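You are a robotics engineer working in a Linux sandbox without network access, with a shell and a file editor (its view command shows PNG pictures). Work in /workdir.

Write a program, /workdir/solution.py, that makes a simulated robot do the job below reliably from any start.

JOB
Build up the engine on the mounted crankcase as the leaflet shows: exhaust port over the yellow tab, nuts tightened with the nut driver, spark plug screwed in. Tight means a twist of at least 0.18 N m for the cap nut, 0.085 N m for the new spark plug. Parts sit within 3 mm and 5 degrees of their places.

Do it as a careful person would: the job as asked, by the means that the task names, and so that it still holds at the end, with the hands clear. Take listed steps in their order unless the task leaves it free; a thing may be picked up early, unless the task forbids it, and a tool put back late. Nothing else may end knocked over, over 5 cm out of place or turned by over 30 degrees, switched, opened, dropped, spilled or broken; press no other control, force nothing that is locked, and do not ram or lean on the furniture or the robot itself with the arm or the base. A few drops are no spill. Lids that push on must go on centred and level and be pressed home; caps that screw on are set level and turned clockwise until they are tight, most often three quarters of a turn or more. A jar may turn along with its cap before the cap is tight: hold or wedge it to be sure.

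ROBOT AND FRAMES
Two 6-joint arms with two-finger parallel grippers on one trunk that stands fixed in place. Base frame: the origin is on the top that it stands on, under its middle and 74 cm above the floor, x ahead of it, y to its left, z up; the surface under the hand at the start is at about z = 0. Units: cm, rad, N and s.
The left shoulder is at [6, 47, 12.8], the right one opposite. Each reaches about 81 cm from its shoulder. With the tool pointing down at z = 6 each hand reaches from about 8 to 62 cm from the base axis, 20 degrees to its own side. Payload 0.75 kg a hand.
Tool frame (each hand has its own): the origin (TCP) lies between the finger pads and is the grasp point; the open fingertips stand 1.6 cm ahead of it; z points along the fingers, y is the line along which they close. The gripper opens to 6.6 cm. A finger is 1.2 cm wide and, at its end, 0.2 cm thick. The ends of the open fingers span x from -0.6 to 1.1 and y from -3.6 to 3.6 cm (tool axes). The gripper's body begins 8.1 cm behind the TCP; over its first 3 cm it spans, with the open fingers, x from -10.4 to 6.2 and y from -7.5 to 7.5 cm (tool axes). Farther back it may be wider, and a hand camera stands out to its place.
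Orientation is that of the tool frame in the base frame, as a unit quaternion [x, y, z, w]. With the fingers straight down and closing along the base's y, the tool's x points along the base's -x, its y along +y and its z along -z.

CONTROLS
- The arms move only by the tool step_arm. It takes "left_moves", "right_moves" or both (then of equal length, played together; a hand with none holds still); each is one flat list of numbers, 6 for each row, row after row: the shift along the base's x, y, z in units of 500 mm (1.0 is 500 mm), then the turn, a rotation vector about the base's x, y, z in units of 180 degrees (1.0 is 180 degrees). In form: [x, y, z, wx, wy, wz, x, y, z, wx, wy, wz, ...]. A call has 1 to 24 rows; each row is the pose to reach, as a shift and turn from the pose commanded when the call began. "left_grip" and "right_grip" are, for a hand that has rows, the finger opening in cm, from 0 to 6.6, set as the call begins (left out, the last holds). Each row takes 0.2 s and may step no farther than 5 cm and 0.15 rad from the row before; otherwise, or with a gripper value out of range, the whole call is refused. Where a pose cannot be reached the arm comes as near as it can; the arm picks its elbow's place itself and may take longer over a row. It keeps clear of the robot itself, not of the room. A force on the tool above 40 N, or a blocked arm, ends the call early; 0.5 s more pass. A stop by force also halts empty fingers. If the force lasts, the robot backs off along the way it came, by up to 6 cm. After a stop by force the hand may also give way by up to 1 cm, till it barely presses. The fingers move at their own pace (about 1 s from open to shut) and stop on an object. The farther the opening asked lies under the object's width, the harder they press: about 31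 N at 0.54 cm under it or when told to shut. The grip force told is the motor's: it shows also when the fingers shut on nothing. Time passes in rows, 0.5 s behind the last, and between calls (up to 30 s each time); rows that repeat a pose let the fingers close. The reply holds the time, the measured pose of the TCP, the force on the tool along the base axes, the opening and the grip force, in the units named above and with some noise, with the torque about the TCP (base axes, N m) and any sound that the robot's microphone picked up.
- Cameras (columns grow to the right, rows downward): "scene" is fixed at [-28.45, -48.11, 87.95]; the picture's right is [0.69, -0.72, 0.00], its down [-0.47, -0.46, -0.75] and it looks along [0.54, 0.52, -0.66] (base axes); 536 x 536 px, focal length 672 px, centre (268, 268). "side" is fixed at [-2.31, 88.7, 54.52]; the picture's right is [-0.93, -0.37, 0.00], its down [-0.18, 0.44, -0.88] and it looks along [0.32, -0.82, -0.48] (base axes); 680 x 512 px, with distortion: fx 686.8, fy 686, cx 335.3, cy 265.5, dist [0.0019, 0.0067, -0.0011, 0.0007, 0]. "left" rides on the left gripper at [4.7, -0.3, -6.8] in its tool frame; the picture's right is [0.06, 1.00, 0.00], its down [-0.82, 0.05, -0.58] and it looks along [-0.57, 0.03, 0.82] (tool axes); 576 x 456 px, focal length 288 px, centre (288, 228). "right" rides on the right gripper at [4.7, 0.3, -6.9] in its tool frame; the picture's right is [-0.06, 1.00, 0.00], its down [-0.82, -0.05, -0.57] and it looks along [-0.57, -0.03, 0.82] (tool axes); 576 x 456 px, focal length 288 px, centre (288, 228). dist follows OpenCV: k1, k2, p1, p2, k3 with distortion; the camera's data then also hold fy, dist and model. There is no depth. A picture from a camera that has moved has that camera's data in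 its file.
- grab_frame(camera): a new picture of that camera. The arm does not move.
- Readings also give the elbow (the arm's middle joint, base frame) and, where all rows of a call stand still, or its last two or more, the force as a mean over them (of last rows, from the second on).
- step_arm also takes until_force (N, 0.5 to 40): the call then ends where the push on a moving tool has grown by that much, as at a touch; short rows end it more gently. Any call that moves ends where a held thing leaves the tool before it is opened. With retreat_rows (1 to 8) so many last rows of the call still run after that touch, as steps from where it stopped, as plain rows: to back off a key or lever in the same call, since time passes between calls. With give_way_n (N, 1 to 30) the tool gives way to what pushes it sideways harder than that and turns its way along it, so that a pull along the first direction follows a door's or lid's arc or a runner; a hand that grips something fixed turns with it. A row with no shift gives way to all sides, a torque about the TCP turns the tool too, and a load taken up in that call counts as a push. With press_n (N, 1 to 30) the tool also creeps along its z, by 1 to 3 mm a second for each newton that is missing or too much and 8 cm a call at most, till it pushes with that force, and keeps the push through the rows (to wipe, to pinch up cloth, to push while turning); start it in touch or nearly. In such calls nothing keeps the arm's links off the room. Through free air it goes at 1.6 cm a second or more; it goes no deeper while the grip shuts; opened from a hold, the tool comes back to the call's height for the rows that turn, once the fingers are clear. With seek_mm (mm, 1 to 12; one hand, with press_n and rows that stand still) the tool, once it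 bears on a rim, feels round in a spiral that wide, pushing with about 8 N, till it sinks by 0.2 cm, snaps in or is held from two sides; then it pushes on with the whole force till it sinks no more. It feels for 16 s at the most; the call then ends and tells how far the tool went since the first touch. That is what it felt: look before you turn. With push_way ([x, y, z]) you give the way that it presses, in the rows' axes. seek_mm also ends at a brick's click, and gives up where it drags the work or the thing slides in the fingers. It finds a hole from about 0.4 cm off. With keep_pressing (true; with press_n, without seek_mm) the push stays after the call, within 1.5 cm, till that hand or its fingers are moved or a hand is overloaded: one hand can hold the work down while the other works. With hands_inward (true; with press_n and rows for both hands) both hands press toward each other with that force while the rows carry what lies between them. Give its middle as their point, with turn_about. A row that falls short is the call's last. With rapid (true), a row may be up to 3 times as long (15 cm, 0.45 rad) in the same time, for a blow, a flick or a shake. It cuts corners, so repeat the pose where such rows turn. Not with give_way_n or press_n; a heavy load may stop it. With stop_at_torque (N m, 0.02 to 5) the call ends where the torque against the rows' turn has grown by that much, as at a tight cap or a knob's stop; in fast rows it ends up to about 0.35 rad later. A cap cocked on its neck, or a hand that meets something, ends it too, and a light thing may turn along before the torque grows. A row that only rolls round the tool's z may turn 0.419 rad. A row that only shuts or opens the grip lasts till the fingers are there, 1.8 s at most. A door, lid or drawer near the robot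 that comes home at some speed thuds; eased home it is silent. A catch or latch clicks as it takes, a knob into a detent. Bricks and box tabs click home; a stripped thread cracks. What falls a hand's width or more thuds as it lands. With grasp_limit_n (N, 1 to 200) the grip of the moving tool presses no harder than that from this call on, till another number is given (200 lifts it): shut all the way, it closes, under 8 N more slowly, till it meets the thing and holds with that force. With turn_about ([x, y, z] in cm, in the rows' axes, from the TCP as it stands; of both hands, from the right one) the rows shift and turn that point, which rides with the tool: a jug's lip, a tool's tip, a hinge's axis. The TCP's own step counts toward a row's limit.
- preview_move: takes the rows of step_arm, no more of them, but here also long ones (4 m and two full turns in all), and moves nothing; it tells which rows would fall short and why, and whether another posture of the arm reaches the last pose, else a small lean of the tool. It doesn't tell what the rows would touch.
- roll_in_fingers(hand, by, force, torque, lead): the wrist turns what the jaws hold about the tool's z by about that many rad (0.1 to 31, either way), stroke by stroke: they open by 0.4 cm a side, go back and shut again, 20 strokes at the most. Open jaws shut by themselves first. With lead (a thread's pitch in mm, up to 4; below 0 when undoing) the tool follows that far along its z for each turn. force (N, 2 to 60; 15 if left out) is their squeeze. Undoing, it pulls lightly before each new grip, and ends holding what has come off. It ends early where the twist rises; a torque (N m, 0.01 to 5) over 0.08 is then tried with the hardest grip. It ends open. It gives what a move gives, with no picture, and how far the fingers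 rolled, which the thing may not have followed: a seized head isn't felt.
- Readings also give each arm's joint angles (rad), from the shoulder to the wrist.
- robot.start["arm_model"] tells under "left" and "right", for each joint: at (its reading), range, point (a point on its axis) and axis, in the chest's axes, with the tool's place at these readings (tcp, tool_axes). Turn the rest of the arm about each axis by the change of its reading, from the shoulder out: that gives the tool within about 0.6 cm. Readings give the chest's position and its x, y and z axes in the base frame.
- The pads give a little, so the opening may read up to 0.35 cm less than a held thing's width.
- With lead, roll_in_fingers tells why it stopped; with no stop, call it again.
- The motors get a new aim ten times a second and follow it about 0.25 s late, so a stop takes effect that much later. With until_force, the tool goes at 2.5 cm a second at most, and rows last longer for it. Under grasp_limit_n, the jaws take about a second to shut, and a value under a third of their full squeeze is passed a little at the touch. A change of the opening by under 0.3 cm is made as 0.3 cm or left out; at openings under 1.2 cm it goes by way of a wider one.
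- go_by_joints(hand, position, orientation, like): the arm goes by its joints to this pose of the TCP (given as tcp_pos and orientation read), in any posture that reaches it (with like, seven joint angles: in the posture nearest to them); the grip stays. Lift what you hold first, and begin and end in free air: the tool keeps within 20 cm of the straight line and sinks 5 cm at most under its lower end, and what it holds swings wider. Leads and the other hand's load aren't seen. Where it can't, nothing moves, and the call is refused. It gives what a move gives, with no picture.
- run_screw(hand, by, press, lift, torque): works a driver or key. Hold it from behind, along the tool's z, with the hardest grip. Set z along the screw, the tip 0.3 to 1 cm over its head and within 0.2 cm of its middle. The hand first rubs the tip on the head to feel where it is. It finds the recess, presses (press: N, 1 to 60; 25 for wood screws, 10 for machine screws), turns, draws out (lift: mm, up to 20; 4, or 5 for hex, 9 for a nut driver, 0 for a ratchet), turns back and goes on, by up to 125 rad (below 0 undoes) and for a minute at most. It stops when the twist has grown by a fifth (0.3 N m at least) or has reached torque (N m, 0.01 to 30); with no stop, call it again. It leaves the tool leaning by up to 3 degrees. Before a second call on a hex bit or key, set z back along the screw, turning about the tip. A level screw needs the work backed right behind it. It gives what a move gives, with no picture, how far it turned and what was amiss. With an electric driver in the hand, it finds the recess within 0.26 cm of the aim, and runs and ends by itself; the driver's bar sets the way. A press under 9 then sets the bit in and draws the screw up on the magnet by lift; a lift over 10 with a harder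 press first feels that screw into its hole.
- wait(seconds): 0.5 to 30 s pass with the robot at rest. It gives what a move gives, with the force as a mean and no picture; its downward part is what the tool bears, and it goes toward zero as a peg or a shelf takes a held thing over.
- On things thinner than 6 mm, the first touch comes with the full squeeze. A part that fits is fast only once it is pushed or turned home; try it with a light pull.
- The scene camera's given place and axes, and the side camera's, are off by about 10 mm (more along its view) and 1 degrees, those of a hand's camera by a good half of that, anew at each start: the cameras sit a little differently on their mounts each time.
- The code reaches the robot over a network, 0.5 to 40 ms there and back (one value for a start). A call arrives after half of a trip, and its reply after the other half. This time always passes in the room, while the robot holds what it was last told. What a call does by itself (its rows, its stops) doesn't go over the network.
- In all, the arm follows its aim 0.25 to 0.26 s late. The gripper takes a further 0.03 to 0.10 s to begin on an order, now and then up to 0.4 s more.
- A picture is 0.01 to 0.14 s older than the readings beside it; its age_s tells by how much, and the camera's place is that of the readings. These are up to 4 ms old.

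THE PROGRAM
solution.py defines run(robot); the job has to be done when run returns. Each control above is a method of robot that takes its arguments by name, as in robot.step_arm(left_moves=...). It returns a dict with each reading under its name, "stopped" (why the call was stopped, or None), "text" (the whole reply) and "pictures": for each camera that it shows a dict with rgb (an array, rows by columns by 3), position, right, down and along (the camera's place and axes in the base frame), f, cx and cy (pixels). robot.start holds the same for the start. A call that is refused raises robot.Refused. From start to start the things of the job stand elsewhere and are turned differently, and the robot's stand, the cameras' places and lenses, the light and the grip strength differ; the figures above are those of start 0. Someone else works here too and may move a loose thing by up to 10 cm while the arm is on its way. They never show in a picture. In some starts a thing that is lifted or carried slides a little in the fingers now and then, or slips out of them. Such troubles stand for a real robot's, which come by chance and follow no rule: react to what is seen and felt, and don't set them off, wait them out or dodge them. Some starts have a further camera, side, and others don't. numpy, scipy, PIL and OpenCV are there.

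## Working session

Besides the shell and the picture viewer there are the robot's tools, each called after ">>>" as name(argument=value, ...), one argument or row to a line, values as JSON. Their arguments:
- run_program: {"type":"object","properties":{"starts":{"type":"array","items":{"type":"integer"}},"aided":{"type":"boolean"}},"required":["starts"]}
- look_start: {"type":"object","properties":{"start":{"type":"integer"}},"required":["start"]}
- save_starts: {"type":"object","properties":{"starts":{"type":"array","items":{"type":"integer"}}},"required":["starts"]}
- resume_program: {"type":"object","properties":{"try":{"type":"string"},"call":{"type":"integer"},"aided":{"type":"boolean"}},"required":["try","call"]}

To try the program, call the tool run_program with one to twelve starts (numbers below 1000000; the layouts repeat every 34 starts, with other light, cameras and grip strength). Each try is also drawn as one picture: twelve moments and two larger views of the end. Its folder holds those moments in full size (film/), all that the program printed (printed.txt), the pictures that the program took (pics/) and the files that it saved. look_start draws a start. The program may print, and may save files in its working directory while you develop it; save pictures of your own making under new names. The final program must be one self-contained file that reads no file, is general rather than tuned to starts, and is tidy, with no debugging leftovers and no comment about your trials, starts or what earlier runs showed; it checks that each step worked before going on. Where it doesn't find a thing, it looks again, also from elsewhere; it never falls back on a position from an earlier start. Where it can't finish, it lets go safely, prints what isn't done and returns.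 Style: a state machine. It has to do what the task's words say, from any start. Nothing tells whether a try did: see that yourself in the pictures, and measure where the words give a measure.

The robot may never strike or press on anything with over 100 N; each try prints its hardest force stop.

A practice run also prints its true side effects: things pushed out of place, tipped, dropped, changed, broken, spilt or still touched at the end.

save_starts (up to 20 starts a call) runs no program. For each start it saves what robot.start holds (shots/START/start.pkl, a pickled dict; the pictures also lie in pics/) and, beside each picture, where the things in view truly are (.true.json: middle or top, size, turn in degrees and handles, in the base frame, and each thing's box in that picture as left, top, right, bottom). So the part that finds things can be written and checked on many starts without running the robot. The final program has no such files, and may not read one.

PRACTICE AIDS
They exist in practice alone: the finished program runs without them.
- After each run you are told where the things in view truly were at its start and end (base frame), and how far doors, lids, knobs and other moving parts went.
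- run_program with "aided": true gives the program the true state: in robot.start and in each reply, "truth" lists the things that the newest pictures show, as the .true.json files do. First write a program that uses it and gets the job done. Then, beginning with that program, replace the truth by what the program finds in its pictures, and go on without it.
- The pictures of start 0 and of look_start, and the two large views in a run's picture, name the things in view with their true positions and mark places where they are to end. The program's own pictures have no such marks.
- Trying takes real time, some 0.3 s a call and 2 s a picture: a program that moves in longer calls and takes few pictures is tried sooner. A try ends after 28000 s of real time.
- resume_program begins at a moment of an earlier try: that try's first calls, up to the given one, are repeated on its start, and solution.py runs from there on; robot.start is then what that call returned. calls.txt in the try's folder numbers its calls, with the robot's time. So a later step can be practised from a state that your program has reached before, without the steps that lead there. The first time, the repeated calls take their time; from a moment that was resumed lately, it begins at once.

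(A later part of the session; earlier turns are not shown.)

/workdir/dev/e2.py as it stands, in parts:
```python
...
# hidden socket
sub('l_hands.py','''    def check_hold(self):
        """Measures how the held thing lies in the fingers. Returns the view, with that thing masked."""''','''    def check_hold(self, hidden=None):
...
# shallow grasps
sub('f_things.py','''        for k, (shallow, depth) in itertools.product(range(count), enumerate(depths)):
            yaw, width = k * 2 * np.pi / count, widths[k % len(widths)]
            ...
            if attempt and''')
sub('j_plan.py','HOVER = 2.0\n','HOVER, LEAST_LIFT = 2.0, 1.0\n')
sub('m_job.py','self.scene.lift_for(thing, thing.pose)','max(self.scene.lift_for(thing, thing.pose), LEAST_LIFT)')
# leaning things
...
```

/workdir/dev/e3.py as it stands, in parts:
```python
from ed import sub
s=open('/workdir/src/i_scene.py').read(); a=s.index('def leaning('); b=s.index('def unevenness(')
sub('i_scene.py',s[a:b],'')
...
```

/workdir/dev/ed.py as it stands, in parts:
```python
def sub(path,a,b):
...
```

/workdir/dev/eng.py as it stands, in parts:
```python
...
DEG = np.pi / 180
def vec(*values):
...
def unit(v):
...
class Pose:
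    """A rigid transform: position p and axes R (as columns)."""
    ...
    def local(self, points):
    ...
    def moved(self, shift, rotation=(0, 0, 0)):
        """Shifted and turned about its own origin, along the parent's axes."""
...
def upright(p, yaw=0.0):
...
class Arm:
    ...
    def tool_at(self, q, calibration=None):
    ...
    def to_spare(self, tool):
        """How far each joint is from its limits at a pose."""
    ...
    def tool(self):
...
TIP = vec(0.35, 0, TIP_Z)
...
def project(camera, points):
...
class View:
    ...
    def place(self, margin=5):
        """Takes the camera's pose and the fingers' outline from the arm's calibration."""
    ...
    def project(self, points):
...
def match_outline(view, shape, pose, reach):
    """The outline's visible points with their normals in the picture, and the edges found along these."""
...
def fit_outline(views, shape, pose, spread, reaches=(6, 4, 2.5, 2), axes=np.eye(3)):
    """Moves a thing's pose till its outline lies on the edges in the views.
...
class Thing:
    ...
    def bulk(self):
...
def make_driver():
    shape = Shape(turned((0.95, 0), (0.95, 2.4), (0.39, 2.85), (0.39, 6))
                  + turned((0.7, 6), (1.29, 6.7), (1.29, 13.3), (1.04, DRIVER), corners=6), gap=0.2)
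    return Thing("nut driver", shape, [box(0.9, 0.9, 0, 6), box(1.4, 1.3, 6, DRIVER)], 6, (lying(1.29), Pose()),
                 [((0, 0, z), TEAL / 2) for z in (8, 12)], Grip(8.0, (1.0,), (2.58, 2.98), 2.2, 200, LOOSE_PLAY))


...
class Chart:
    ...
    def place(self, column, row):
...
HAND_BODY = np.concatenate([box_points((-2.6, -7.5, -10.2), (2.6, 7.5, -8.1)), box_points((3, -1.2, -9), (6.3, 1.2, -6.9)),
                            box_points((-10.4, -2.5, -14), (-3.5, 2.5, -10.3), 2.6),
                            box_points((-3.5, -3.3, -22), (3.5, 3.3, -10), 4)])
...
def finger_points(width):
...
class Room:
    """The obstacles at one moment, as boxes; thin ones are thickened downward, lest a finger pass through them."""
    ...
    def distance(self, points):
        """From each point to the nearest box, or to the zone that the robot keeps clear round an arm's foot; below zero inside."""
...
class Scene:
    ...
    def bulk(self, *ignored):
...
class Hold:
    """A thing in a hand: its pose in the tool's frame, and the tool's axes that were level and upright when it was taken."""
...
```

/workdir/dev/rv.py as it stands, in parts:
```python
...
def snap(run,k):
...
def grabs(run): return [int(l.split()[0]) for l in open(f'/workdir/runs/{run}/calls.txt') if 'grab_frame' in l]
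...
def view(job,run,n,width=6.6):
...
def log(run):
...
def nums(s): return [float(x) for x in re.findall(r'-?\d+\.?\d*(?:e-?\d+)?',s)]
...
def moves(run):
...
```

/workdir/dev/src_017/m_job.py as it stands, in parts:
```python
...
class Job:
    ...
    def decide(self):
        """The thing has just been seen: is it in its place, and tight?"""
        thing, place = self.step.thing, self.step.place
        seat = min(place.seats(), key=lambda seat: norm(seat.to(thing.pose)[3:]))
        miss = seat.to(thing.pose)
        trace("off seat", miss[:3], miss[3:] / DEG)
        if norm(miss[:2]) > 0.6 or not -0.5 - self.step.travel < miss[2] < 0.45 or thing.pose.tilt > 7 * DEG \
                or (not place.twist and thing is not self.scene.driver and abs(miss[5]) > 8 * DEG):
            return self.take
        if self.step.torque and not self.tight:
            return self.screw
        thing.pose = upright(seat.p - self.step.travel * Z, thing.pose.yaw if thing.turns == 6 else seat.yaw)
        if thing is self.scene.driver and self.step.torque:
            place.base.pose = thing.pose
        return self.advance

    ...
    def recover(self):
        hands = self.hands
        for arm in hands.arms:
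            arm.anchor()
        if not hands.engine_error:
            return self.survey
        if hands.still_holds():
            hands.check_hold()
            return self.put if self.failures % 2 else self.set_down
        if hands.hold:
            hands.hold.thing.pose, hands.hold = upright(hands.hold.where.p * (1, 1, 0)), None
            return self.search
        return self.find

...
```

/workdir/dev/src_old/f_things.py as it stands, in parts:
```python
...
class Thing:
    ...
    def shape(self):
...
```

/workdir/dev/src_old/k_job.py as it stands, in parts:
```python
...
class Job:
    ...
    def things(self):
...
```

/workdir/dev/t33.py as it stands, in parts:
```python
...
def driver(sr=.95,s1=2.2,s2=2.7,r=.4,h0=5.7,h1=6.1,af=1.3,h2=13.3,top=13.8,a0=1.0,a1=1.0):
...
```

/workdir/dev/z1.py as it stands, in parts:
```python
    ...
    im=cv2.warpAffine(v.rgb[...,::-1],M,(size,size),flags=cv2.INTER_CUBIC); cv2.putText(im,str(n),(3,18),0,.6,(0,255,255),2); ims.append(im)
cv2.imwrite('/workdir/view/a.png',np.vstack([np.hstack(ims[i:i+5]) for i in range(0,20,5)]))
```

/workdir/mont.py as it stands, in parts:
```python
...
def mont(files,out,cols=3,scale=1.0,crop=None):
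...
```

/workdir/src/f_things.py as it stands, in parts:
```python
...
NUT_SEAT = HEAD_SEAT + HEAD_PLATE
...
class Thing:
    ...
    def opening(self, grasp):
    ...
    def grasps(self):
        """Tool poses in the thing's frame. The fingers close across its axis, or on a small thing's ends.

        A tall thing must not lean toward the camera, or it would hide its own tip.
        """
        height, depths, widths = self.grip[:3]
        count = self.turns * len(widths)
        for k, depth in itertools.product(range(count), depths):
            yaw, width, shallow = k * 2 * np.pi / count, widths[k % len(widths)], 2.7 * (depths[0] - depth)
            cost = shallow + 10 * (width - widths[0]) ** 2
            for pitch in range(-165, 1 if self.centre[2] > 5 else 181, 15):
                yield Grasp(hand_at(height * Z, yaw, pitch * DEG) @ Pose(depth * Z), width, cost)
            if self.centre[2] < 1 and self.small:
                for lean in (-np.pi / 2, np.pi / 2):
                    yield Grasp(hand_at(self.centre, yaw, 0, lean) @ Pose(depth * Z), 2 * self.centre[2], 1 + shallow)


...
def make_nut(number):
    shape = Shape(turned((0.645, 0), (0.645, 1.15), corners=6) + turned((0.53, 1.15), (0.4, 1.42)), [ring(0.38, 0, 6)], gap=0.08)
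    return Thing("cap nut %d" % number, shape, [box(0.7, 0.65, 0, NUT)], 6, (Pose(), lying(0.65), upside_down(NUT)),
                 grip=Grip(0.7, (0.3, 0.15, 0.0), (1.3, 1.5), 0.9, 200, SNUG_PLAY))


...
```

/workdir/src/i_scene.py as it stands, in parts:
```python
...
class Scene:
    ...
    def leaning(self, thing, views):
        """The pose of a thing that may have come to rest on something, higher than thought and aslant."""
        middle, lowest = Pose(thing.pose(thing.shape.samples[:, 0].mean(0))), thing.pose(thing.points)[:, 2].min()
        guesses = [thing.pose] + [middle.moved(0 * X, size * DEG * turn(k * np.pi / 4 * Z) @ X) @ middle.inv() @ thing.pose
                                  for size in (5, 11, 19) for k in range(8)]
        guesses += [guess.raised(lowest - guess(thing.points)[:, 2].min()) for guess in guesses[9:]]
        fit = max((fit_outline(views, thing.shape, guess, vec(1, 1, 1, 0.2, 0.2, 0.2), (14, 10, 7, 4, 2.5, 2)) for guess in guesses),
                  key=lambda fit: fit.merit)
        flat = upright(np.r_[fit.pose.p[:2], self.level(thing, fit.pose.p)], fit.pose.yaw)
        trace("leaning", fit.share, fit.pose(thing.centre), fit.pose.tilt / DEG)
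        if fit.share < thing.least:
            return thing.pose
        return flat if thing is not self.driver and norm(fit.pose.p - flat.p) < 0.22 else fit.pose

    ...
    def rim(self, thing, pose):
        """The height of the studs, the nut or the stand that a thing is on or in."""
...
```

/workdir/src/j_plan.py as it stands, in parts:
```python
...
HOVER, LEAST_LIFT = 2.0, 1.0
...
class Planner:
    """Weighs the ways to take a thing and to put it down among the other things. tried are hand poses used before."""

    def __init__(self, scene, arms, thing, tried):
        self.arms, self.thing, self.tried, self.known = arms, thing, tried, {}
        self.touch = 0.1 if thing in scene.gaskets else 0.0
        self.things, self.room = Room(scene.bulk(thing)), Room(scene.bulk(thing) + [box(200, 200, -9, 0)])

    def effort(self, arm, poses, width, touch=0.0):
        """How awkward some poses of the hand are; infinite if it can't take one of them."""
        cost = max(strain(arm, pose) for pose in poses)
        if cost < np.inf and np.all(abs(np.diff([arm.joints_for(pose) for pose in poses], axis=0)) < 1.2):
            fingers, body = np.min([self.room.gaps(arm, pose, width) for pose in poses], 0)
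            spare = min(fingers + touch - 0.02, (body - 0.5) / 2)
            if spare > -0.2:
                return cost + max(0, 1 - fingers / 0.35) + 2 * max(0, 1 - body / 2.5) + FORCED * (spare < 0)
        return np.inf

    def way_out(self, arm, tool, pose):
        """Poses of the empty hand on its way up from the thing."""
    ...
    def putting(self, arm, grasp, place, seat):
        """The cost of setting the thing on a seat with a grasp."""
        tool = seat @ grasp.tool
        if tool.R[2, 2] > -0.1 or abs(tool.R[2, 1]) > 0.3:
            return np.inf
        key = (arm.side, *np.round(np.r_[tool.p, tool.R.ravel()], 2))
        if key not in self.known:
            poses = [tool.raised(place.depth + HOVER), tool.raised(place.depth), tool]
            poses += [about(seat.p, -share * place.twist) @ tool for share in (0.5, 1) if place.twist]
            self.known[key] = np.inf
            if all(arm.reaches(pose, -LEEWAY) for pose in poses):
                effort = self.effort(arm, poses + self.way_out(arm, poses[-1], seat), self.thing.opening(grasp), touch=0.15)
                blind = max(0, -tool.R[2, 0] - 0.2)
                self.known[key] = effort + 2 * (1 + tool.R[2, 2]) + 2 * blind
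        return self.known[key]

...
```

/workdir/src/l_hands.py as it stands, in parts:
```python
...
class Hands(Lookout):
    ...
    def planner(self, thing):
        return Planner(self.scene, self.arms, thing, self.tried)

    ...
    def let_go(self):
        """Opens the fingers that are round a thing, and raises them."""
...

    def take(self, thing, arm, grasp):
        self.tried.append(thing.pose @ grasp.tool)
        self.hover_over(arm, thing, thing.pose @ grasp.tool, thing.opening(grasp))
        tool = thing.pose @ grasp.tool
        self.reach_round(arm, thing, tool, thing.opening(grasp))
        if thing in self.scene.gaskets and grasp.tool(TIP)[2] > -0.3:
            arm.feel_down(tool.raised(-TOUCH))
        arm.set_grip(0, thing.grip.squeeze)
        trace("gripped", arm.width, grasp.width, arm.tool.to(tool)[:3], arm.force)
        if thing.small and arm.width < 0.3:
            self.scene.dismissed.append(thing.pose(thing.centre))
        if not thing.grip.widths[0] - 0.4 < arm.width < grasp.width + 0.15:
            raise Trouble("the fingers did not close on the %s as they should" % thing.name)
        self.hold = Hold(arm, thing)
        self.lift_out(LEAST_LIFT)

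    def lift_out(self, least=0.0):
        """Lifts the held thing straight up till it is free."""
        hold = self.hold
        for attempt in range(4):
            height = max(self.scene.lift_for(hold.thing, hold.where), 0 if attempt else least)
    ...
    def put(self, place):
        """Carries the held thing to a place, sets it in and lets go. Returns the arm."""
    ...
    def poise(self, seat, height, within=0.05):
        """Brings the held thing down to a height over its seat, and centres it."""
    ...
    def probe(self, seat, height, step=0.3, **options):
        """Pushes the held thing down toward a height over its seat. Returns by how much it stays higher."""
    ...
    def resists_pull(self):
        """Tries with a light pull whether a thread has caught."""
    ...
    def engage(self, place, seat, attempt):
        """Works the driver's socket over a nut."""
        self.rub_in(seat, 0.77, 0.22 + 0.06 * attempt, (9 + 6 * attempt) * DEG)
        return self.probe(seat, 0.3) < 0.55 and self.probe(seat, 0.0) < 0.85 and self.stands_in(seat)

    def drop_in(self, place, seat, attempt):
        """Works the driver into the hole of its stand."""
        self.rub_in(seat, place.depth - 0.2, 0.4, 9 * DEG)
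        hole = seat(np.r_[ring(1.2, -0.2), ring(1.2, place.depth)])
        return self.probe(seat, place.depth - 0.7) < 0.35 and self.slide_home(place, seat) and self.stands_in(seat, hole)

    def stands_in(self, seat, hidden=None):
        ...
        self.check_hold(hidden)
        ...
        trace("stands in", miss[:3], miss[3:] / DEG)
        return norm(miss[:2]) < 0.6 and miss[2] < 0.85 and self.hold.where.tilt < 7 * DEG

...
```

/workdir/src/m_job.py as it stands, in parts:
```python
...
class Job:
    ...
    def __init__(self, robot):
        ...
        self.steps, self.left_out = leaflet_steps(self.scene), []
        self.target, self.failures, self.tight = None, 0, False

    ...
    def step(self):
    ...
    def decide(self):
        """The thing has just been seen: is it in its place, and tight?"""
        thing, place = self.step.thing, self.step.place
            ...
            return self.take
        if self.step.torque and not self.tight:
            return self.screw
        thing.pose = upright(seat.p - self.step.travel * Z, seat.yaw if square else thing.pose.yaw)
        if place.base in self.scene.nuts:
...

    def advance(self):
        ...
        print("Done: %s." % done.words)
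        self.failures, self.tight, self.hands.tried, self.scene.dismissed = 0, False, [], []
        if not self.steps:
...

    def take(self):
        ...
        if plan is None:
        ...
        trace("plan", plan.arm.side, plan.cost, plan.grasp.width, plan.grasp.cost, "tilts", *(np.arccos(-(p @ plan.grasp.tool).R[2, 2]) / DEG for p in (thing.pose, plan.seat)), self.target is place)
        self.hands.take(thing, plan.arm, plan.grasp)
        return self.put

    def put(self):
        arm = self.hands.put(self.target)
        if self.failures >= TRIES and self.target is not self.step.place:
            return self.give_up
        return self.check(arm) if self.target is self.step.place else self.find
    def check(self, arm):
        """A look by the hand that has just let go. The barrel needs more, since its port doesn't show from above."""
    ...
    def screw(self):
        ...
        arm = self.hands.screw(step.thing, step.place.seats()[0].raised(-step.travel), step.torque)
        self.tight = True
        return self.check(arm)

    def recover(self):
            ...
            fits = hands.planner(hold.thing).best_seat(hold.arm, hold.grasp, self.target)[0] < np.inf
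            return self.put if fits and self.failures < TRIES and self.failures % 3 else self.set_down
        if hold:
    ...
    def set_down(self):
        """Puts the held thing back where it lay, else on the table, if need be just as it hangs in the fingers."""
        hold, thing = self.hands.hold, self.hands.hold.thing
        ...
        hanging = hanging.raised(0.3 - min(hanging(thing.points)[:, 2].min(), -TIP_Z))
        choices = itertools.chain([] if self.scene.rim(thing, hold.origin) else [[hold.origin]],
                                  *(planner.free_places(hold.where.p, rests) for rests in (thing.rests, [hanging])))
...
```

```bash
cd /workdir/dev; cat > z2.py <<'E'
from rv import *
def show(run,k,calls,width,nutno):
    job=snap(run,k); sc=job.scene; H=job.hands
    items=[(th.name,b) for th in sc.things if th is not sc.nuts[nutno] for b in th.bulk()]
    for m in moves(run):
        if m['n'] in calls:
            arm=H.arms[m['side']=='right']
            qs=[m['q0']]+[a-(m['a0']-m['q0']) for a in m['aims']]+[m['q']]
            print(m['n'],m['stop'] and m['stop'][:40])
            for q in qs:
                t=arm.tool_at(q); fp=t(finger_points(width)); bp=t(HAND_BODY)
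                d=[(Room([b]).distance(fp).min(),n,i,fp[Room([b]).distance(fp).argmin()]) for i,(n,b) in enumerate(items)]; d.sort(key=lambda x:x[0])
                e=min((Room([b]).distance(bp).min(),n) for n,b in items)
                print('  tip',t(TIP),'dir',t.R[:,2],'finger %.2f'%d[0][0],d[0][1],d[0][2],t.local(d[0][3]),'body %.2f'%e[0],e[1],'spare %.2f'%arm.to_spare(t).min())
show('024_start150',6,(336,337),1.41,2)
show('024_start150',7,(448,449),1.41,3)
E
python3 z2.py
```

```text
336 None
  tip [29.86  4.1  18.17] dir [-0.22 -0.83 -0.52] finger 0.05 head 32 [-0.56 -1.32  0.5 ] body 7.59 cap nut 2 spare 0.71
  tip [29.62  4.01 18.19] dir [-0.22 -0.83 -0.52] finger 0.04 head 32 [-0.56 -1.33  0.5 ] body 7.59 cap nut 2 spare 0.72
  tip [29.58  4.   18.  ] dir [-0.22 -0.82 -0.52] finger 0.03 head 32 [-0.56 -1.32  0.5 ] body 7.45 cap nut 2 spare 0.71
  tip [29.87  4.09 18.16] dir [-0.22 -0.83 -0.51] finger 0.04 head 32 [-0.56 -1.33  0.5 ] body 7.59 cap nut 2 spare 0.71
337 stopped in row 9 (left hand): the force 
  tip [29.87  4.09 18.16] dir [-0.22 -0.83 -0.51] finger 0.04 head 32 [-0.56 -1.33  0.5 ] body 7.59 cap nut 2 spare 0.71
  tip [30.28  4.03 18.85] dir [-0.29 -0.81 -0.51] finger 0.49 head 32 [-0.16 -0.81  1.6 ] body 7.79 cap nut 2 spare 0.83
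  tip [30.24  4.08 18.84] dir [-0.37 -0.78 -0.51] finger 0.50 head 32 [-0.16 -0.81  1.6 ] body 7.46 cap nut 2 spare 0.91
  tip [30.21  4.12 18.83] dir [-0.44 -0.74 -0.51] finger 0.51 head 32 [-0.16 -0.82  1.6 ] body 7.15 cap nut 2 spare 0.85
  tip [30.17  4.18 18.83] dir [-0.51 -0.69 -0.51] finger 0.53 head 32 [-0.16 -0.82  1.6 ] body 6.88 cap nut 2 spare 0.75
  tip [29.86  4.07 18.82] dir [-0.58 -0.63 -0.51] finger 0.25 cap nut 2 40 [-1.24 -2.2  -1.4 ] body 6.37 cap nut 2 spare 0.65
  tip [29.82  4.13 18.82] dir [-0.64 -0.57 -0.51] finger 0.26 cap nut 2 40 [-1.24 -2.2  -1.4 ] body 6.14 cap nut 2 spare 0.55
  tip [29.79  4.19 18.81] dir [-0.69 -0.5  -0.52] finger 0.26 cap nut 2 40 [-1.24 -2.21 -1.4 ] body 5.89 cap nut 2 spare 0.46
  tip [29.77  4.26 18.8 ] dir [-0.74 -0.43 -0.52] finger 0.26 cap nut 2 40 [-1.24 -2.2  -1.4 ] body 5.66 cap nut 2 spare 0.36
  tip [29.77  4.26 18.8 ] dir [-0.74 -0.43 -0.52] finger 0.26 cap nut 2 40 [-1.24 -2.2  -1.4 ] body 5.66 cap nut 2 spare 0.36
  tip [30.15  4.47 18.34] dir [-0.67 -0.51 -0.54] finger -0.01 cap nut 2 40 [-1.24 -2.21 -1.4 ] body 6.12 cap nut 2 spare 0.48
448 None
  tip [34.16  0.04 18.21] dir [-0.6   0.63 -0.49] finger 0.30 crankcase 14 [-0.16 -0.71  1.6 ] body 9.02 crankcase spare 0.49
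  tip [33.99  0.08 18.87] dir [-0.6   0.63 -0.5 ] finger 0.86 head 32 [-0.16 -0.81  1.6 ] body 9.48 crankcase spare 0.51
  tip [33.89 -0.01 19.24] dir [-0.6   0.63 -0.5 ] finger 1.04 head 32 [-0.16 -0.81  1.6 ] body 9.72 head spare 0.52
  tip [34.16  0.04 18.21] dir [-0.6   0.63 -0.49] finger 0.30 crankcase 14 [-0.16 -0.71  1.6 ] body 9.02 crankcase spare 0.50
449 None
  tip [34.16  0.04 18.21] dir [-0.6   0.63 -0.49] finger 0.30 crankcase 14 [-0.16 -0.71  1.6 ] body 9.02 crankcase spare 0.50
  tip [34.08  0.07 19.18] dir [-0.53  0.69 -0.49] finger 1.06 head 32 [-0.16 -0.82  1.6 ] body 9.71 head spare 0.59
  tip [34.12  0.09 19.13] dir [-0.46  0.74 -0.48] finger 1.01 head 32 [-0.16 -0.82  1.6 ] body 9.67 head spare 0.66
  tip [34.16  0.09 19.08] dir [-0.39  0.79 -0.48] finger 0.96 head 32 [-0.16 -0.82  1.6 ] body 9.54 head spare 0.72
  tip [34.2   0.1  19.04] dir [-0.31  0.82 -0.48] finger 0.92 head 32 [-0.16 -0.82  1.6 ] body 9.42 head spare 0.78
  tip [34.23  0.09 18.99] dir [-0.23  0.85 -0.48] finger 0.87 head 32 [-0.34 -1.05  1.1 ] body 9.29 head spare 0.79
  tip [34.26  0.08 18.94] dir [-0.15  0.86 -0.48] finger 0.79 head 32 [-0.34 -1.06  1.1 ] body 9.17 head spare 0.68
  tip [34.28  0.07 18.9 ] dir [-0.06  0.87 -0.48] finger 0.72 head 32 [-0.34 -1.06  1.1 ] body 9.06 head spare 0.56
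  tip [34.3   0.05 18.85] dir [ 0.02  0.88 -0.48] finger 0.65 head 32 [-0.34 -1.06  1.1 ] body 8.77 cap nut 1 spare 0.44
  tip [34.3   0.05 18.85] dir [ 0.02  0.88 -0.48] finger 0.65 head 32 [-0.34 -1.06  1.1 ] body 8.77 cap nut 1 spare 0.44
  tip [34.26  0.05 18.17] dir [ 0.02  0.87 -0.49] finger 0.33 head 32 [-0.34 -1.05  1.1 ] body 8.40 cap nut 1 spare 0.45
```

```bash
cd /workdir/dev; cat > z3.py <<'E'
from rv import *
ims=[]
for run,ns in (('024_start159',(741,801,859,878)),('024_start167',(605,661,720,735)),('024_start136',(650,652,686,695))):
    job=snap(run,12); sc=job.scene; g=grabs(run); j7=snap(run,8); j13=snap(run,13)
    first=[l for n,l in log(run) if 'nut driver' in l and 'confirm' in l][:2]
    print(run,'stand',sc.stand.pose.p,np.degrees(sc.stand.pose.yaw),'driver at first',j7.scene.driver.pose.p,'stand at end',j13.scene.stand.pose.p,'driver at end',j13.scene.driver.pose.p,first)
    for n in ns:
        n=min(g,key=lambda k:abs(k-n)); v=view(job,run,n,2.55); im=v.rgb[...,::-1].copy()
        pts,nn,off,con=match_outline(v,sc.stand.shape,sc.stand.pose,2)
        for p in v.project(pts): cv2.circle(im,tuple(int(x) for x in np.round(p*8)),10,(0,0,255),-1,cv2.LINE_AA,3)
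        cv2.putText(im,run[-3:]+' '+str(n),(3,18),0,.6,(0,255,255),2); ims.append(im)
mont(ims,'/workdir/view/a.png',4,.8)
E
python3 z3.py
```

```text
024_start159 stand [ 29.81 -40.74  -0.04] -22.26740221871061 driver at first [ 29.8  -40.73   1.48] stand at end [ 29.9  -40.67  -0.07] driver at end [ 29.89 -40.67   1.53] ['confirm nut driver 0.726 270.905 tint 1.0 [-0.03  0.02  0.06] [ 0.12 -0.04 -0.26]', 'confirm nut driver 0.783 150.251 tint 1.0 [0.03 0.02 0.02] [-0.3  -0.02  0.23]']
024_start167 stand [ 24.73 -39.94  -0.05] -35.01860140501873 driver at first [ 24.73 -39.95   1.51] stand at end [ 24.69 -39.96  -0.04] driver at end [ 24.69 -39.96   1.56] ['confirm nut driver 0.753 308.729 tint 1.0 [-0.07 -0.06  0.1 ] [-0.07  0.03  0.88]', 'confirm nut driver 0.773 252.694 tint 1.0 [0.06 0.06 0.01] [ 0.06  0.01 -0.25]']
024_start136 stand [ 48.2  -32.69  -0.04] -63.16055690342869 driver at first [ 48.16 -32.67   1.52] stand at end [ 48.11 -32.55  -0.06] driver at end [ 48.13 -32.59   1.54] ['confirm nut driver 0.798 316.668 tint 1.0 [-0.04 -0.02  0.02] [-0.11  0.03  0.6 ]', 'confirm nut driver 0.767 127.337 tint 1.0 [ 0.04 -0.06  0.02] [-0.16 -0.02  0.04]']
```

View /workdir/view/a.png

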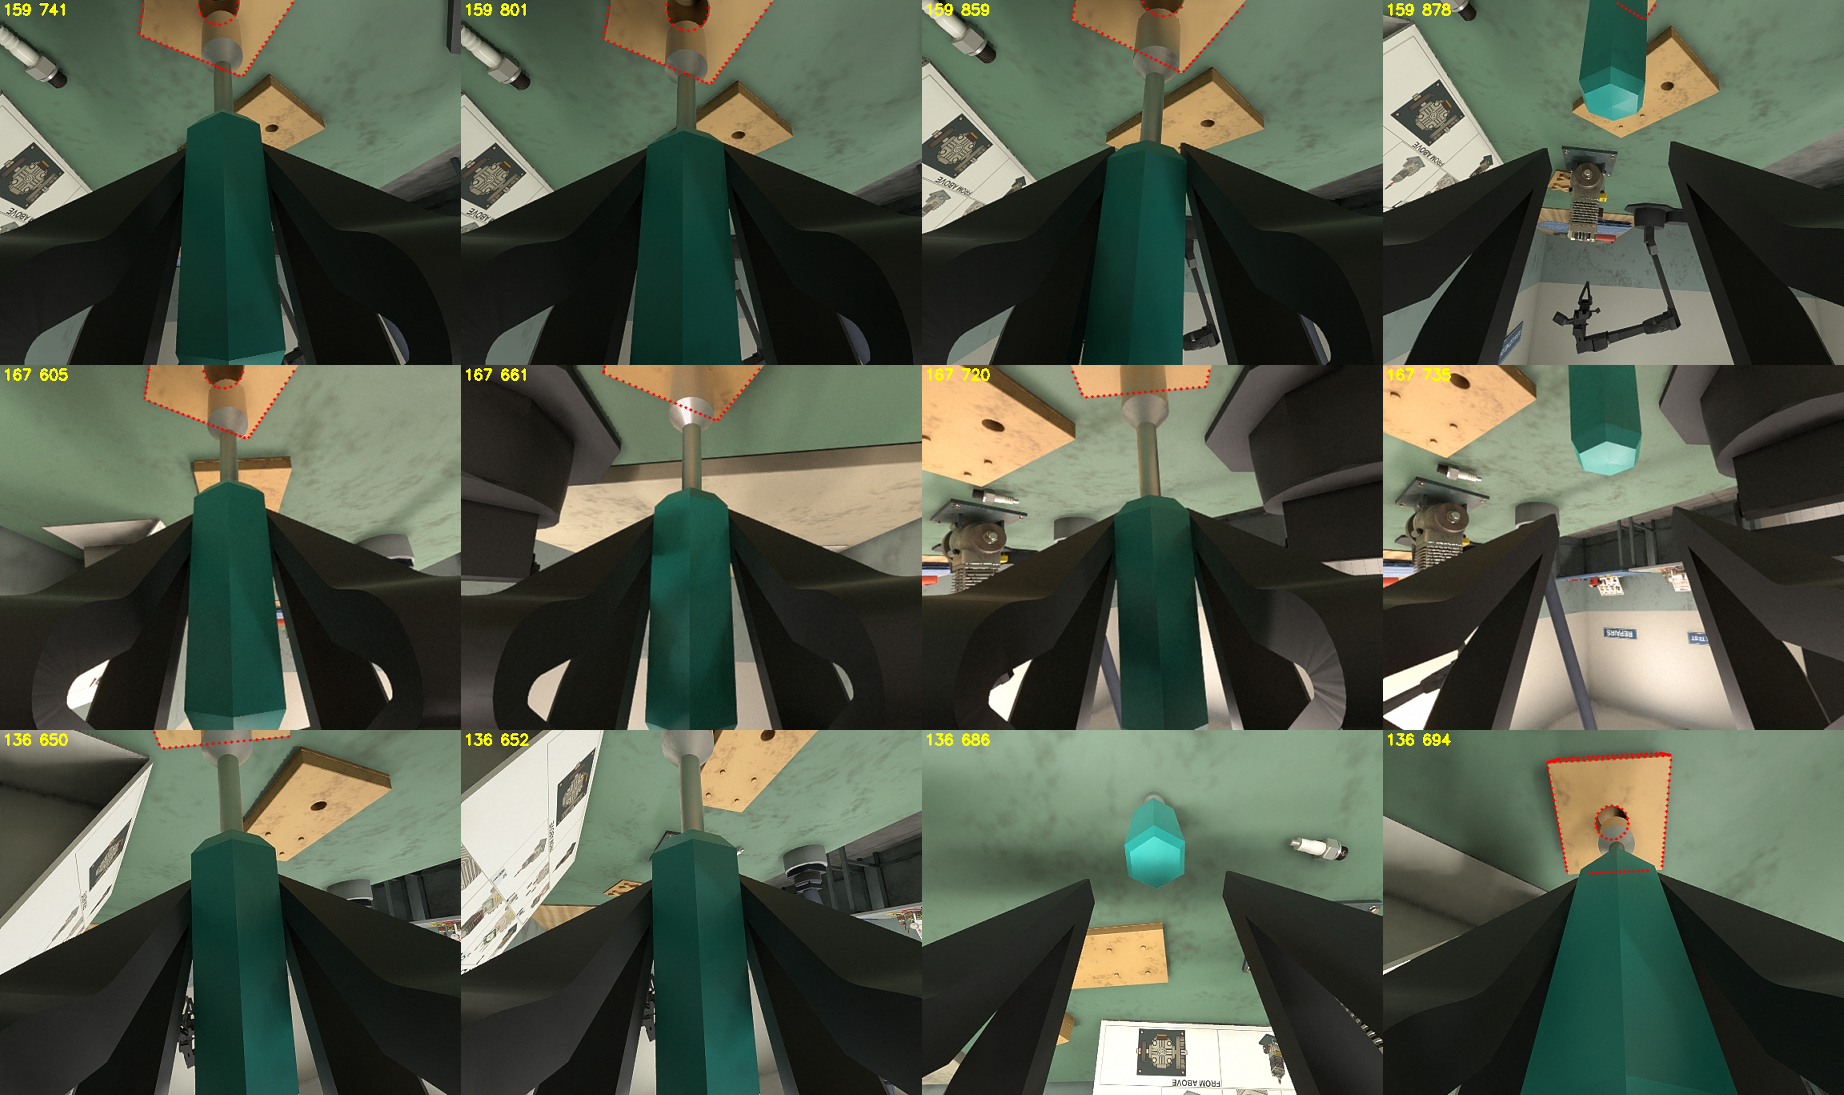

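```bash
cd /workdir/dev; cat > z4.py <<'E'
from rv import *
for d in sorted(glob.glob('/workdir/runs/02[0124]_start*')):
    run=d.split('/')[-1]
    if not os.path.exists(d+'/log.txt'): continue
    on=False; out=[]
    for n,l in log(run):
        if l.startswith('=='): on='put the driver back' in l
        if not on: continue
        if l.startswith('plan'): out.append('| %s tilt %s'%(l.split()[1],l.split()[-2]))
        if l.startswith('probe') and 'asked 2.2' in l: x=nums(l); out.append('(%.2f F%.0f'%(x[2],x[-1]))
        if l.startswith('probe') and 'asked 1.7' in l: x=nums(l); out.append('%s)'%('in' if x[2]<2.0 else 'x'))
    print(run,' '.join(out)[:260])
E
python3 z4.py
```

```text
020_start15 | right tilt 14.827 in)
020_start16 | right tilt 14.814 in)
020_start17 | right tilt 14.794 in)
020_start19 | right tilt 14.915 x) in) x) x) x) in)
020_start20 | right tilt 29.861 x) in)
020_start21 | right tilt 14.814 in)
020_start24 
020_start27 | right tilt 14.949 in)
020_start28 | right tilt 14.897 in)
020_start29 
020_start30 | right tilt 0.099 in)
020_start33 | right tilt 14.887 in)
021_start24 
022_start1 | right tilt 14.935 (2.24 F10 in)
022_start12 | right tilt 0.081 (2.39 F15 in)
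022_start14 | right tilt 14.918 (2.38 F16 in) (2.36 F11 x) (2.37 F10 x) (2.39 F10 x) | right tilt 0.322 (2.22 F4 in)
022_start18 | right tilt 14.926 (2.36 F3 in)
022_start2 | right tilt 14.776 (2.14 F3 in)
022_start23 | right tilt 14.882 (2.38 F11 in)
022_start26 | right tilt 0.198 (2.80 F15 in)
022_start29 
022_start3 | right tilt 14.956 (2.16 F3 in)
022_start31 | right tilt 14.904 (2.38 F14 in)
022_start5 
022_start8 | right tilt 14.864 (2.25 F2 in)
024_start136 | right tilt 44.855 | right tilt 0.173 (2.27 F5 in)
024_start137 | right tilt 29.911 (2.34 F10 in)
024_start138 | right tilt 14.831 (2.10 F3 in)
024_start139 | right tilt 14.934 (2.43 F12 in)
024_start141 | right tilt 14.919 (2.05 F3 in)
024_start144 | right tilt 29.909 (2.34 F17 in)
024_start148 | right tilt 14.943 (2.34 F12 in)
024_start150 
024_start154 | right tilt 14.902 (2.36 F11 in)
024_start159 | right tilt 29.984 (2.49 F12 x) (2.48 F12 x) (2.48 F14 x) (2.43 F16 x) (2.47 F14 x) (2.49 F11 x) (2.42 F10 x) (2.17 F5 x) (2.12 F4 in)
024_start165 | right tilt 14.917 (2.21 F3 in)
024_start167 | right tilt 29.89 (2.37 F14 x) (2.37 F12 x) (2.41 F13 x) (2.41 F15 x) (2.41 F10 x) (2.40 F14 x) (2.39 F12 x) (2.39 F11 x) (2.26 F4 in)
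```

```bash
cd /workdir/dev; cat > z3.py <<'E'
from rv import *
ims=[]
run='024_start150'; job=snap(run,10); sc=job.scene; g=grabs(run)
pose=upright(sc.nuts[2].pose.p)
for n in (643,646,739,742,756,759,845,849,851,854,858,861):
    v=view(job,run,n,6.6); im=v.rgb[...,::-1].copy()
    pts,nn,off,con=match_outline(v,sc.driver.shape,pose,2)
    for p in v.project(pts): cv2.circle(im,tuple(int(x) for x in np.round(p*8)),8,(0,0,255),-1,cv2.LINE_AA,3)
    cv2.putText(im,run[-3:]+' '+str(n),(3,18),0,.6,(0,255,255),2); ims.append(im)
mont(ims,'/workdir/view/a.png',4,.8)
E
python3 z3.py
```

```text
(no output)
```

View /workdir/view/a.png

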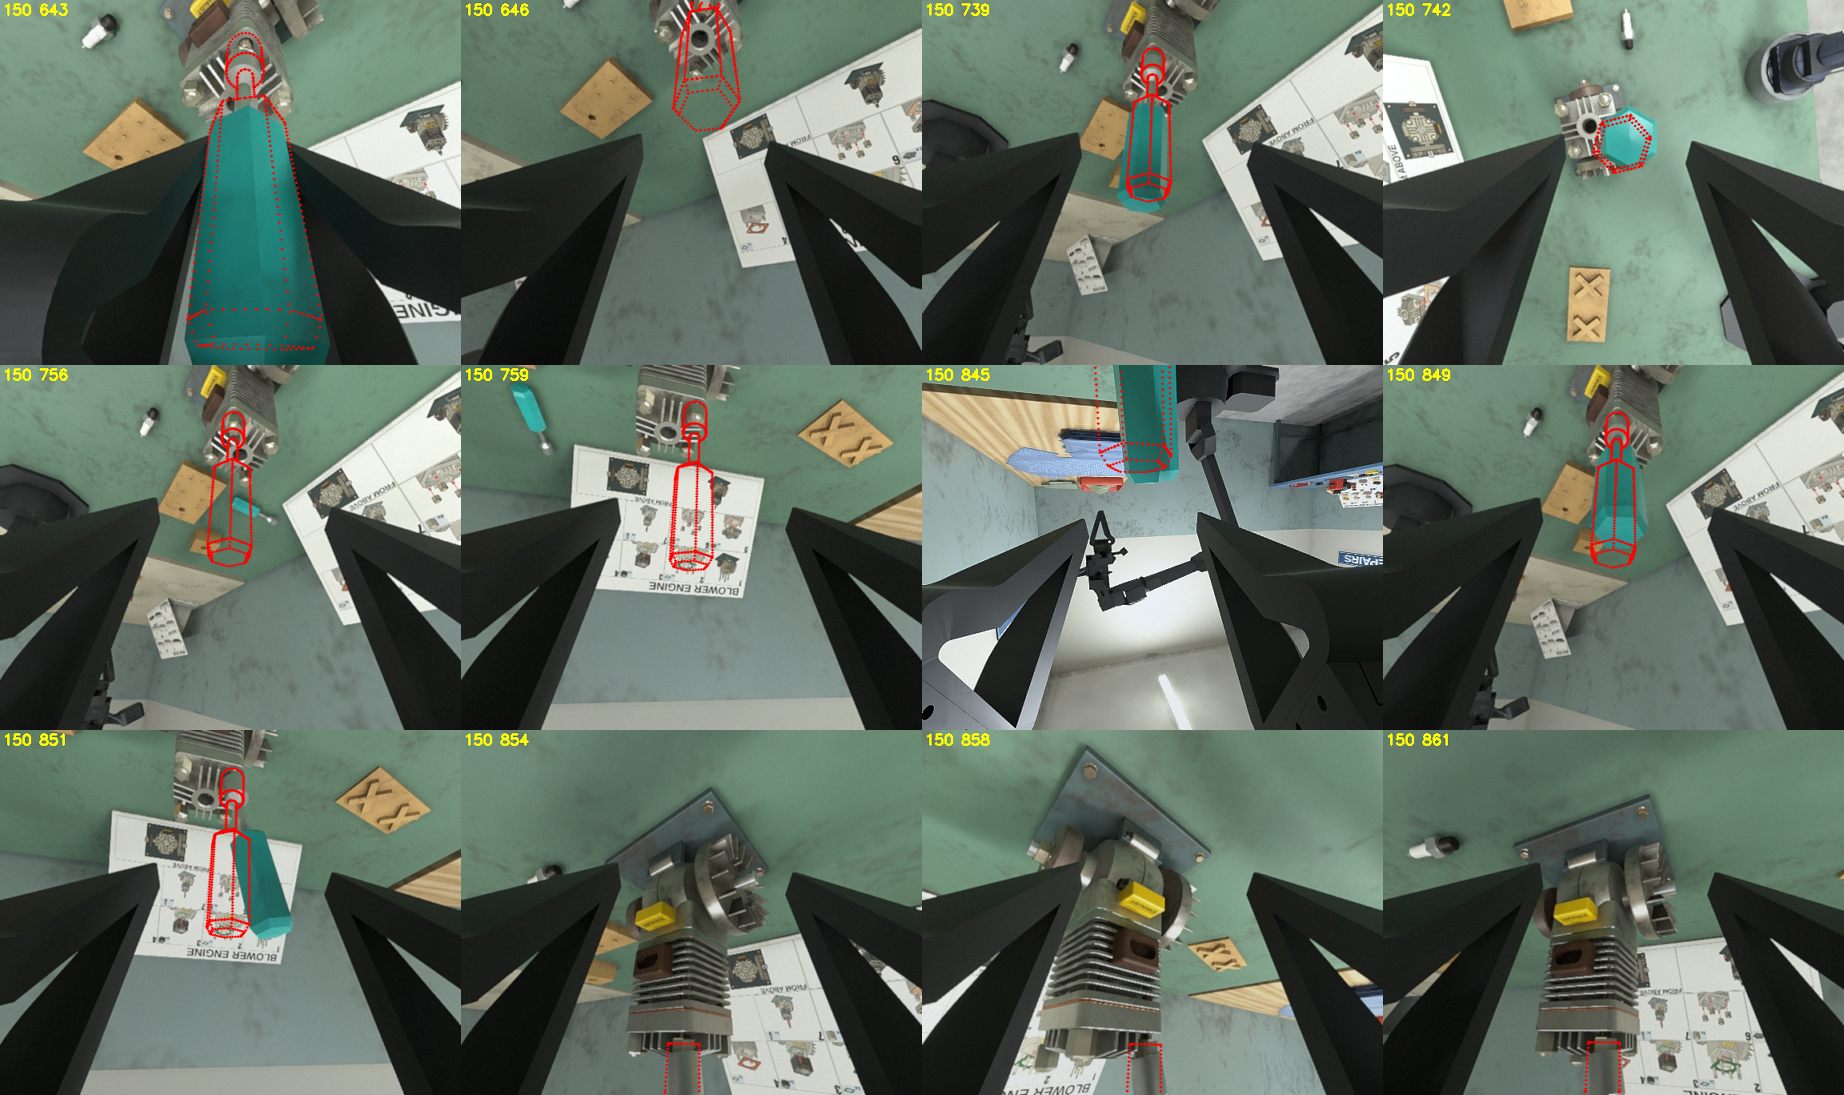

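```bash
cd /workdir/dev; cat > z4.py <<'E'
from rv import *
rows=[]
for d in sorted(glob.glob('/workdir/runs/02[0124]_start*')):
    run=d.split('/')[-1]
    if not os.path.exists(d+'/log.txt'): continue
    on=False; out=[]; L=list(log(run))
    for i,(n,l) in enumerate(L):
        if l.startswith('=='): on='tighten' in l
        if not on: continue
        if l.startswith('probe') and 'asked 0.3' in l: p3=nums(l)[2]; p0=None; rows.append([run,n,p3,None,None,None])
        if l.startswith('probe') and 'asked 0.0' in l: rows[-1][3]=nums(l)[2]
        if l.startswith('stands in'):
            rows[-1][4]=nums(l)[2]; rows[-1][5]=next((x[:90] for _,x in L[i:] if x.startswith('confirm')),None)
print(len(rows))
print(np.histogram([r[2] for r in rows],np.arange(-.5,1.7,.1)))
print(np.histogram([r[4] for r in rows if r[4] is not None],np.arange(-.5,1.7,.1)))
for r in rows:
    if r[4] is not None and (r[4]>.25 or r[3]>.25): print(r)
E
python3 z4.py
```

```text
106
(array([ 0,  0,  0,  0,  6,  9, 29, 25, 24,  3,  2,  1,  1,  0,  0,  2,  1,  1,  2,  0,  0]), array([-0.5, -0.4, -0.3, -0.2, -0.1, -0. ,  0.1,  0.2,  0.3,  0.4,  0.5,  0.6,  0.7,  0.8,  0.9,  1. ,  1.1,  1.2,  1.3,  1.4,  1.5,  1.6]))
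(array([ 0,  0,  0, 19, 41, 25, 10,  2,  0,  1,  0,  0,  2,  0,  0,  0,  0,  0,  0,  0,  0]), array([-0.5, -0.4, -0.3, -0.2, -0.1, -0. ,  0.1,  0.2,  0.3,  0.4,  0.5,  0.6,  0.7,  0.8,  0.9,  1. ,  1.1,  1.2,  1.3,  1.4,  1.5,  1.6]))
['024_start150', 641, 0.59, 0.47, 0.48, 'confirm nut driver 0.273 76.991 tint 0.126 [ 0.05 -0.06  0.1 ] [ 0.35  0.18 -0.49]']
['024_start150', 730, 0.65, 0.65, 0.76, 'confirm nut driver 0.22 25.575 tint 0.0 [-0.01  0.06  0.05] [ 1.05 -1.03  0.32]']
['024_start150', 840, 0.75, 0.74, 0.75, 'confirm nut driver 0.362 53.592 tint 0.0 [ 0.08 -0.15  0.13] [ 1.72 -0.4  -6.  ]']
```

```bash
cd /workdir/dev; cat > /tmp/p1.py <<'E'
import sys; sys.path[:0]=['/workdir/dev']
from ed import sub
# 1 a nut counts as started only once it has stood the pull
sub('m_job.py','''self.target, self.failures, self.tight = None, 0, False''','''self.target, self.failures, self.tested = None, 0, False''')
sub('m_job.py','''"""The thing has just been seen: is it in its place, and tight?"""''','''"""The thing has just been seen: is it in its place, and has its thread been tested?"""''')
sub('m_job.py','''        if self.step.torque and not self.tight:
            return self.screw
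''','''        if (self.step.torque or place.twist) and not self.tested:
            return self.screw if self.step.torque else self.take
''')
sub('m_job.py','''self.failures, self.tight, self.hands.tried''','''self.failures, self.tested, self.hands.tried''')
sub('m_job.py','''        self.tight = True
''','''        self.tested = True
''')
sub('m_job.py','''        self.hands.take(thing, plan.arm, plan.grasp)
        return self.put
''','''        if self.hands.take(thing, plan.arm, plan.grasp):
            return self.put
        self.tested = True
        return self.check(plan.arm)
''')
sub('m_job.py','''        arm = self.hands.put(self.target)
''','''        arm = self.hands.put(self.target)
        self.tested = self.target.twist > 0
''')
sub('l_hands.py','''    def take(self, thing, arm, grasp):
        self.tried''','''    def take(self, thing, arm, grasp):
        """Grips a thing and lifts it. Returns False if it is a nut that holds on its stud."""
        self.tried''')
sub('l_hands.py','''        self.hold = Hold(arm, thing)
        self.lift_out(LEAST_LIFT)
''','''        self.hold = Hold(arm, thing)
        if thing in self.scene.nuts and thing.pose.p[2] > NUT_SEAT and self.resists_pull():
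            self.let_go()
            return False
        self.lift_out(LEAST_LIFT)
        return True
''')
# 2 no forced starts of nuts
sub('j_plan.py','''    """Weighs the ways to take a thing and to put it down among the other things. tried are hand poses used before."""

    def __init__(self, scene, arms, thing, tried):
        self.arms, self.thing, self.tried, self.known = arms, thing, tried, {}
''','''    """Weighs the ways to take a thing and to put it down among the other things.

    tried are hand poses used before; reserve is the room kept for a grasp that turns out otherwise than planned.
    """

    def __init__(self, scene, arms, thing, tried, reserve):
        self.arms, self.thing, self.tried, self.reserve, self.known = arms, thing, tried, reserve, {}
''')
sub('j_plan.py','''    def effort(self, arm, poses, width, touch=0.0):
        """How awkward some poses of the hand are; infinite if it can't take one of them."""''','''    def effort(self, arm, poses, width, touch=0.0, risk=0.2):
        """How awkward some poses of the hand are. The fingers may touch by so much, and at a high cost risk more."""''')
sub('j_plan.py','if spare > -0.2:','if spare > -risk:')
sub('j_plan.py','''                effort = self.effort(arm, poses + self.way_out(arm, poses[-1], seat), self.thing.opening(grasp), touch=0.15)
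''','''                leave = (0.15 - self.reserve, 0.0) if place.twist else (0.15, 0.2)
                effort = self.effort(arm, poses + self.way_out(arm, poses[-1], seat), self.thing.opening(grasp), *leave)
''')
sub('l_hands.py','Planner(self.scene, self.arms, thing, self.tried)','Planner(self.scene, self.arms, thing, self.tried, 0.0 if self.hold else 0.13)')
sub('m_job.py','''[] if self.scene.rim(thing, hold.origin) else [[hold.origin]],''','''[] if thing.small or self.scene.rim(thing, hold.origin) else [[hold.origin]],''')
sub('m_job.py','''"""Puts the held thing back where it lay, else on the table, if need be just as it hangs in the fingers."""''','''"""Puts the held thing down: a large one where it lay, else on the table, if need be as it hangs in the fingers."""''')
sub('m_job.py','self.failures % 3 else','self.failures % 2 else')
# 3 the socket has to be well on
sub('l_hands.py','self.probe(seat, 0.0) < 0.85','self.probe(seat, 0.0) < 0.6')
sub('l_hands.py','miss[2] < 0.85','miss[2] < 0.4')
# 4 other spots on the stand
sub('l_hands.py','''        """Works the driver into the hole of its stand."""
        self.rub_in''','''        """Works the driver into the hole of its stand. Its tip is least well known along the pads, so later tries aim aside."""
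        along = unit(np.cross(self.hold.arm.tool.R[:, 1], Z))
        if attempt:
            seat = seat.moved((0.25, -0.25, 0.5)[attempt - 1] * along)
            self.poise(seat, place.depth + 0.45)
        self.rub_in''')
# 5
sub('i_scene.py','''        middle, lowest = Pose(thing.pose(thing.shape.samples[:, 0].mean(0))), thing.pose(thing.points)[:, 2].min()
''','''        standing, lowest = thing is self.driver and thing.pose.tilt < 1, thing.pose(thing.points)[:, 2].min()
        middle = Pose(thing.pose.p if standing else thing.pose(thing.shape.samples[:, 0].mean(0)))
''')
# 6
sub('f_things.py','''            cost = shallow + 10 * (width - widths[0]) ** 2
''','''            cost = shallow + 10 * (width - widths[0]) ** 2 + 3 * (widths[0] < width < max(widths))
''')
sub('f_things.py','''(1.3, 1.5), 0.9''','''(1.3, 1.45, 1.5, 1.45), 0.9''')
sub('f_things.py','''        A tall thing must not lean toward the camera, or it would hide its own tip.
''','''        Flats are best, corners next. A tall thing must not lean toward the camera, or it would hide its own tip.
''')
E
python3 /tmp/p1.py; grep -n "self.tight" ../src/*; cd ..; python3 build.py; cat > dev/z5.py <<'E'
from rv import *
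# where was the tip really, in the failed tries at the stand?
for run,ns in (('024_start159',(741,753,766,784,801,843,859)),('024_start167',(605,617,633,645,661,703,720))):
    job=snap(run,12); sc=job.scene; ims=[]
    for n in ns:
        v=view(job,run,n,2.55); best=None
        for k in range(0,60,10):
            for dz in (-.4,0,.4):
                f=fit_outline([v],sc.driver.shape,upright(sc.stand.pose.p+(6+dz)*Z,k*DEG),vec(.4,.4,.4,.05,.05,.1),(12,8,6,4,2.5,2))
                if best is None or f.merit>best.merit: best=f
        along=unit(np.cross(v.tool.R[:,1],Z)); d=best.pose.p-sc.stand.pose.p
        print(run,n,best.share,'along %.2f across %.2f z %.2f'%(d@along,d@v.tool.R[:,1],d[2]),'tilt',best.pose.tilt/DEG, 'along is',v.tool.local(v.tool.p+along))
        c=v.project(best.pose((0,0,2))); half=45; s=300/2/half; M=np.array([[s,0,s*(half-c[0])],[0,s,s*(half-c[1])]])
        im=cv2.warpAffine(v.rgb[...,::-1],M,(300,300),flags=cv2.INTER_CUBIC); raw=im.copy()
        pts,nn,off,con=match_outline(v,sc.driver.shape,best.pose,2)
        for p in v.project(pts)@M[:,:2].T+M[:,2]: cv2.circle(im,tuple(int(x) for x in np.round(p*8)),8,(0,0,255),-1,cv2.LINE_AA,3)
        ims.append(np.vstack([raw,im]))
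    cv2.imwrite('/workdir/view/%s.png'%run[-3:],np.hstack(ims[:6]))
cv2.imwrite('/workdir/view/a.png',np.vstack([cv2.imread('/workdir/view/159.png'),cv2.imread('/workdir/view/167.png')]))
E
cd dev; python3 z5.py
```

```text
024_start159 741 0.6894991993904114 along -0.22 across 0.13 z 6.05 tilt 0.9582020919417484 along is [-0.86  0.    0.52]
024_start159 753 0.7167692184448242 along -0.14 across 0.22 z 6.12 tilt 1.249630931271502 along is [-0.86 -0.    0.51]
024_start159 766 0.6939287185668945 along 0.09 across -0.09 z 5.98 tilt 0.25638905430098813 along is [-0.86 -0.    0.52]
024_start159 784 0.6726405620574951 along -0.01 across 0.08 z 6.08 tilt 0.6128542954108271 along is [-0.86  0.    0.51]
024_start159 801 0.6956725716590881 along -0.05 across -0.21 z 5.95 tilt 0.5534915894979101 along is [-0.86  0.    0.51]
024_start159 843 0.7009385824203491 along 0.13 across -0.30 z 5.84 tilt 0.6400293769845645 along is [-0.82  0.    0.58]
024_start159 859 0.6495526432991028 along 0.04 across -0.71 z 5.89 tilt 0.15825143912460266 along is [-0.8  0.   0.6]
024_start167 605 0.6455560326576233 along 0.03 across 0.10 z 5.99 tilt 1.5534545857515676 along is [-0.84  0.    0.54]
024_start167 617 0.6929756999015808 along -0.21 across 0.41 z 5.94 tilt 2.8352035665894557 along is [-0.84 -0.    0.54]
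024_start167 633 0.7398137450218201 along -0.38 across 0.08 z 6.09 tilt 2.0349079711569495 along is [-0.82 -0.    0.57]
024_start167 645 0.7675043344497681 along -0.43 across 0.09 z 6.06 tilt 2.99589486505746 along is [-0.81  0.    0.59]
024_start167 661 0.583504319190979 along -0.07 across -0.43 z 5.88 tilt 0.9392315780593241 along is [-0.75  0.    0.66]
024_start167 703 0.6507254838943481 along -0.05 across -0.31 z 5.98 tilt 1.6110299243201094 along is [-0.73 -0.    0.68]
024_start167 720 0.5889308452606201 along 0.37 across 0.16 z 5.63 tilt 1.9729159949144228 along is [-0.7  -0.    0.72]
```

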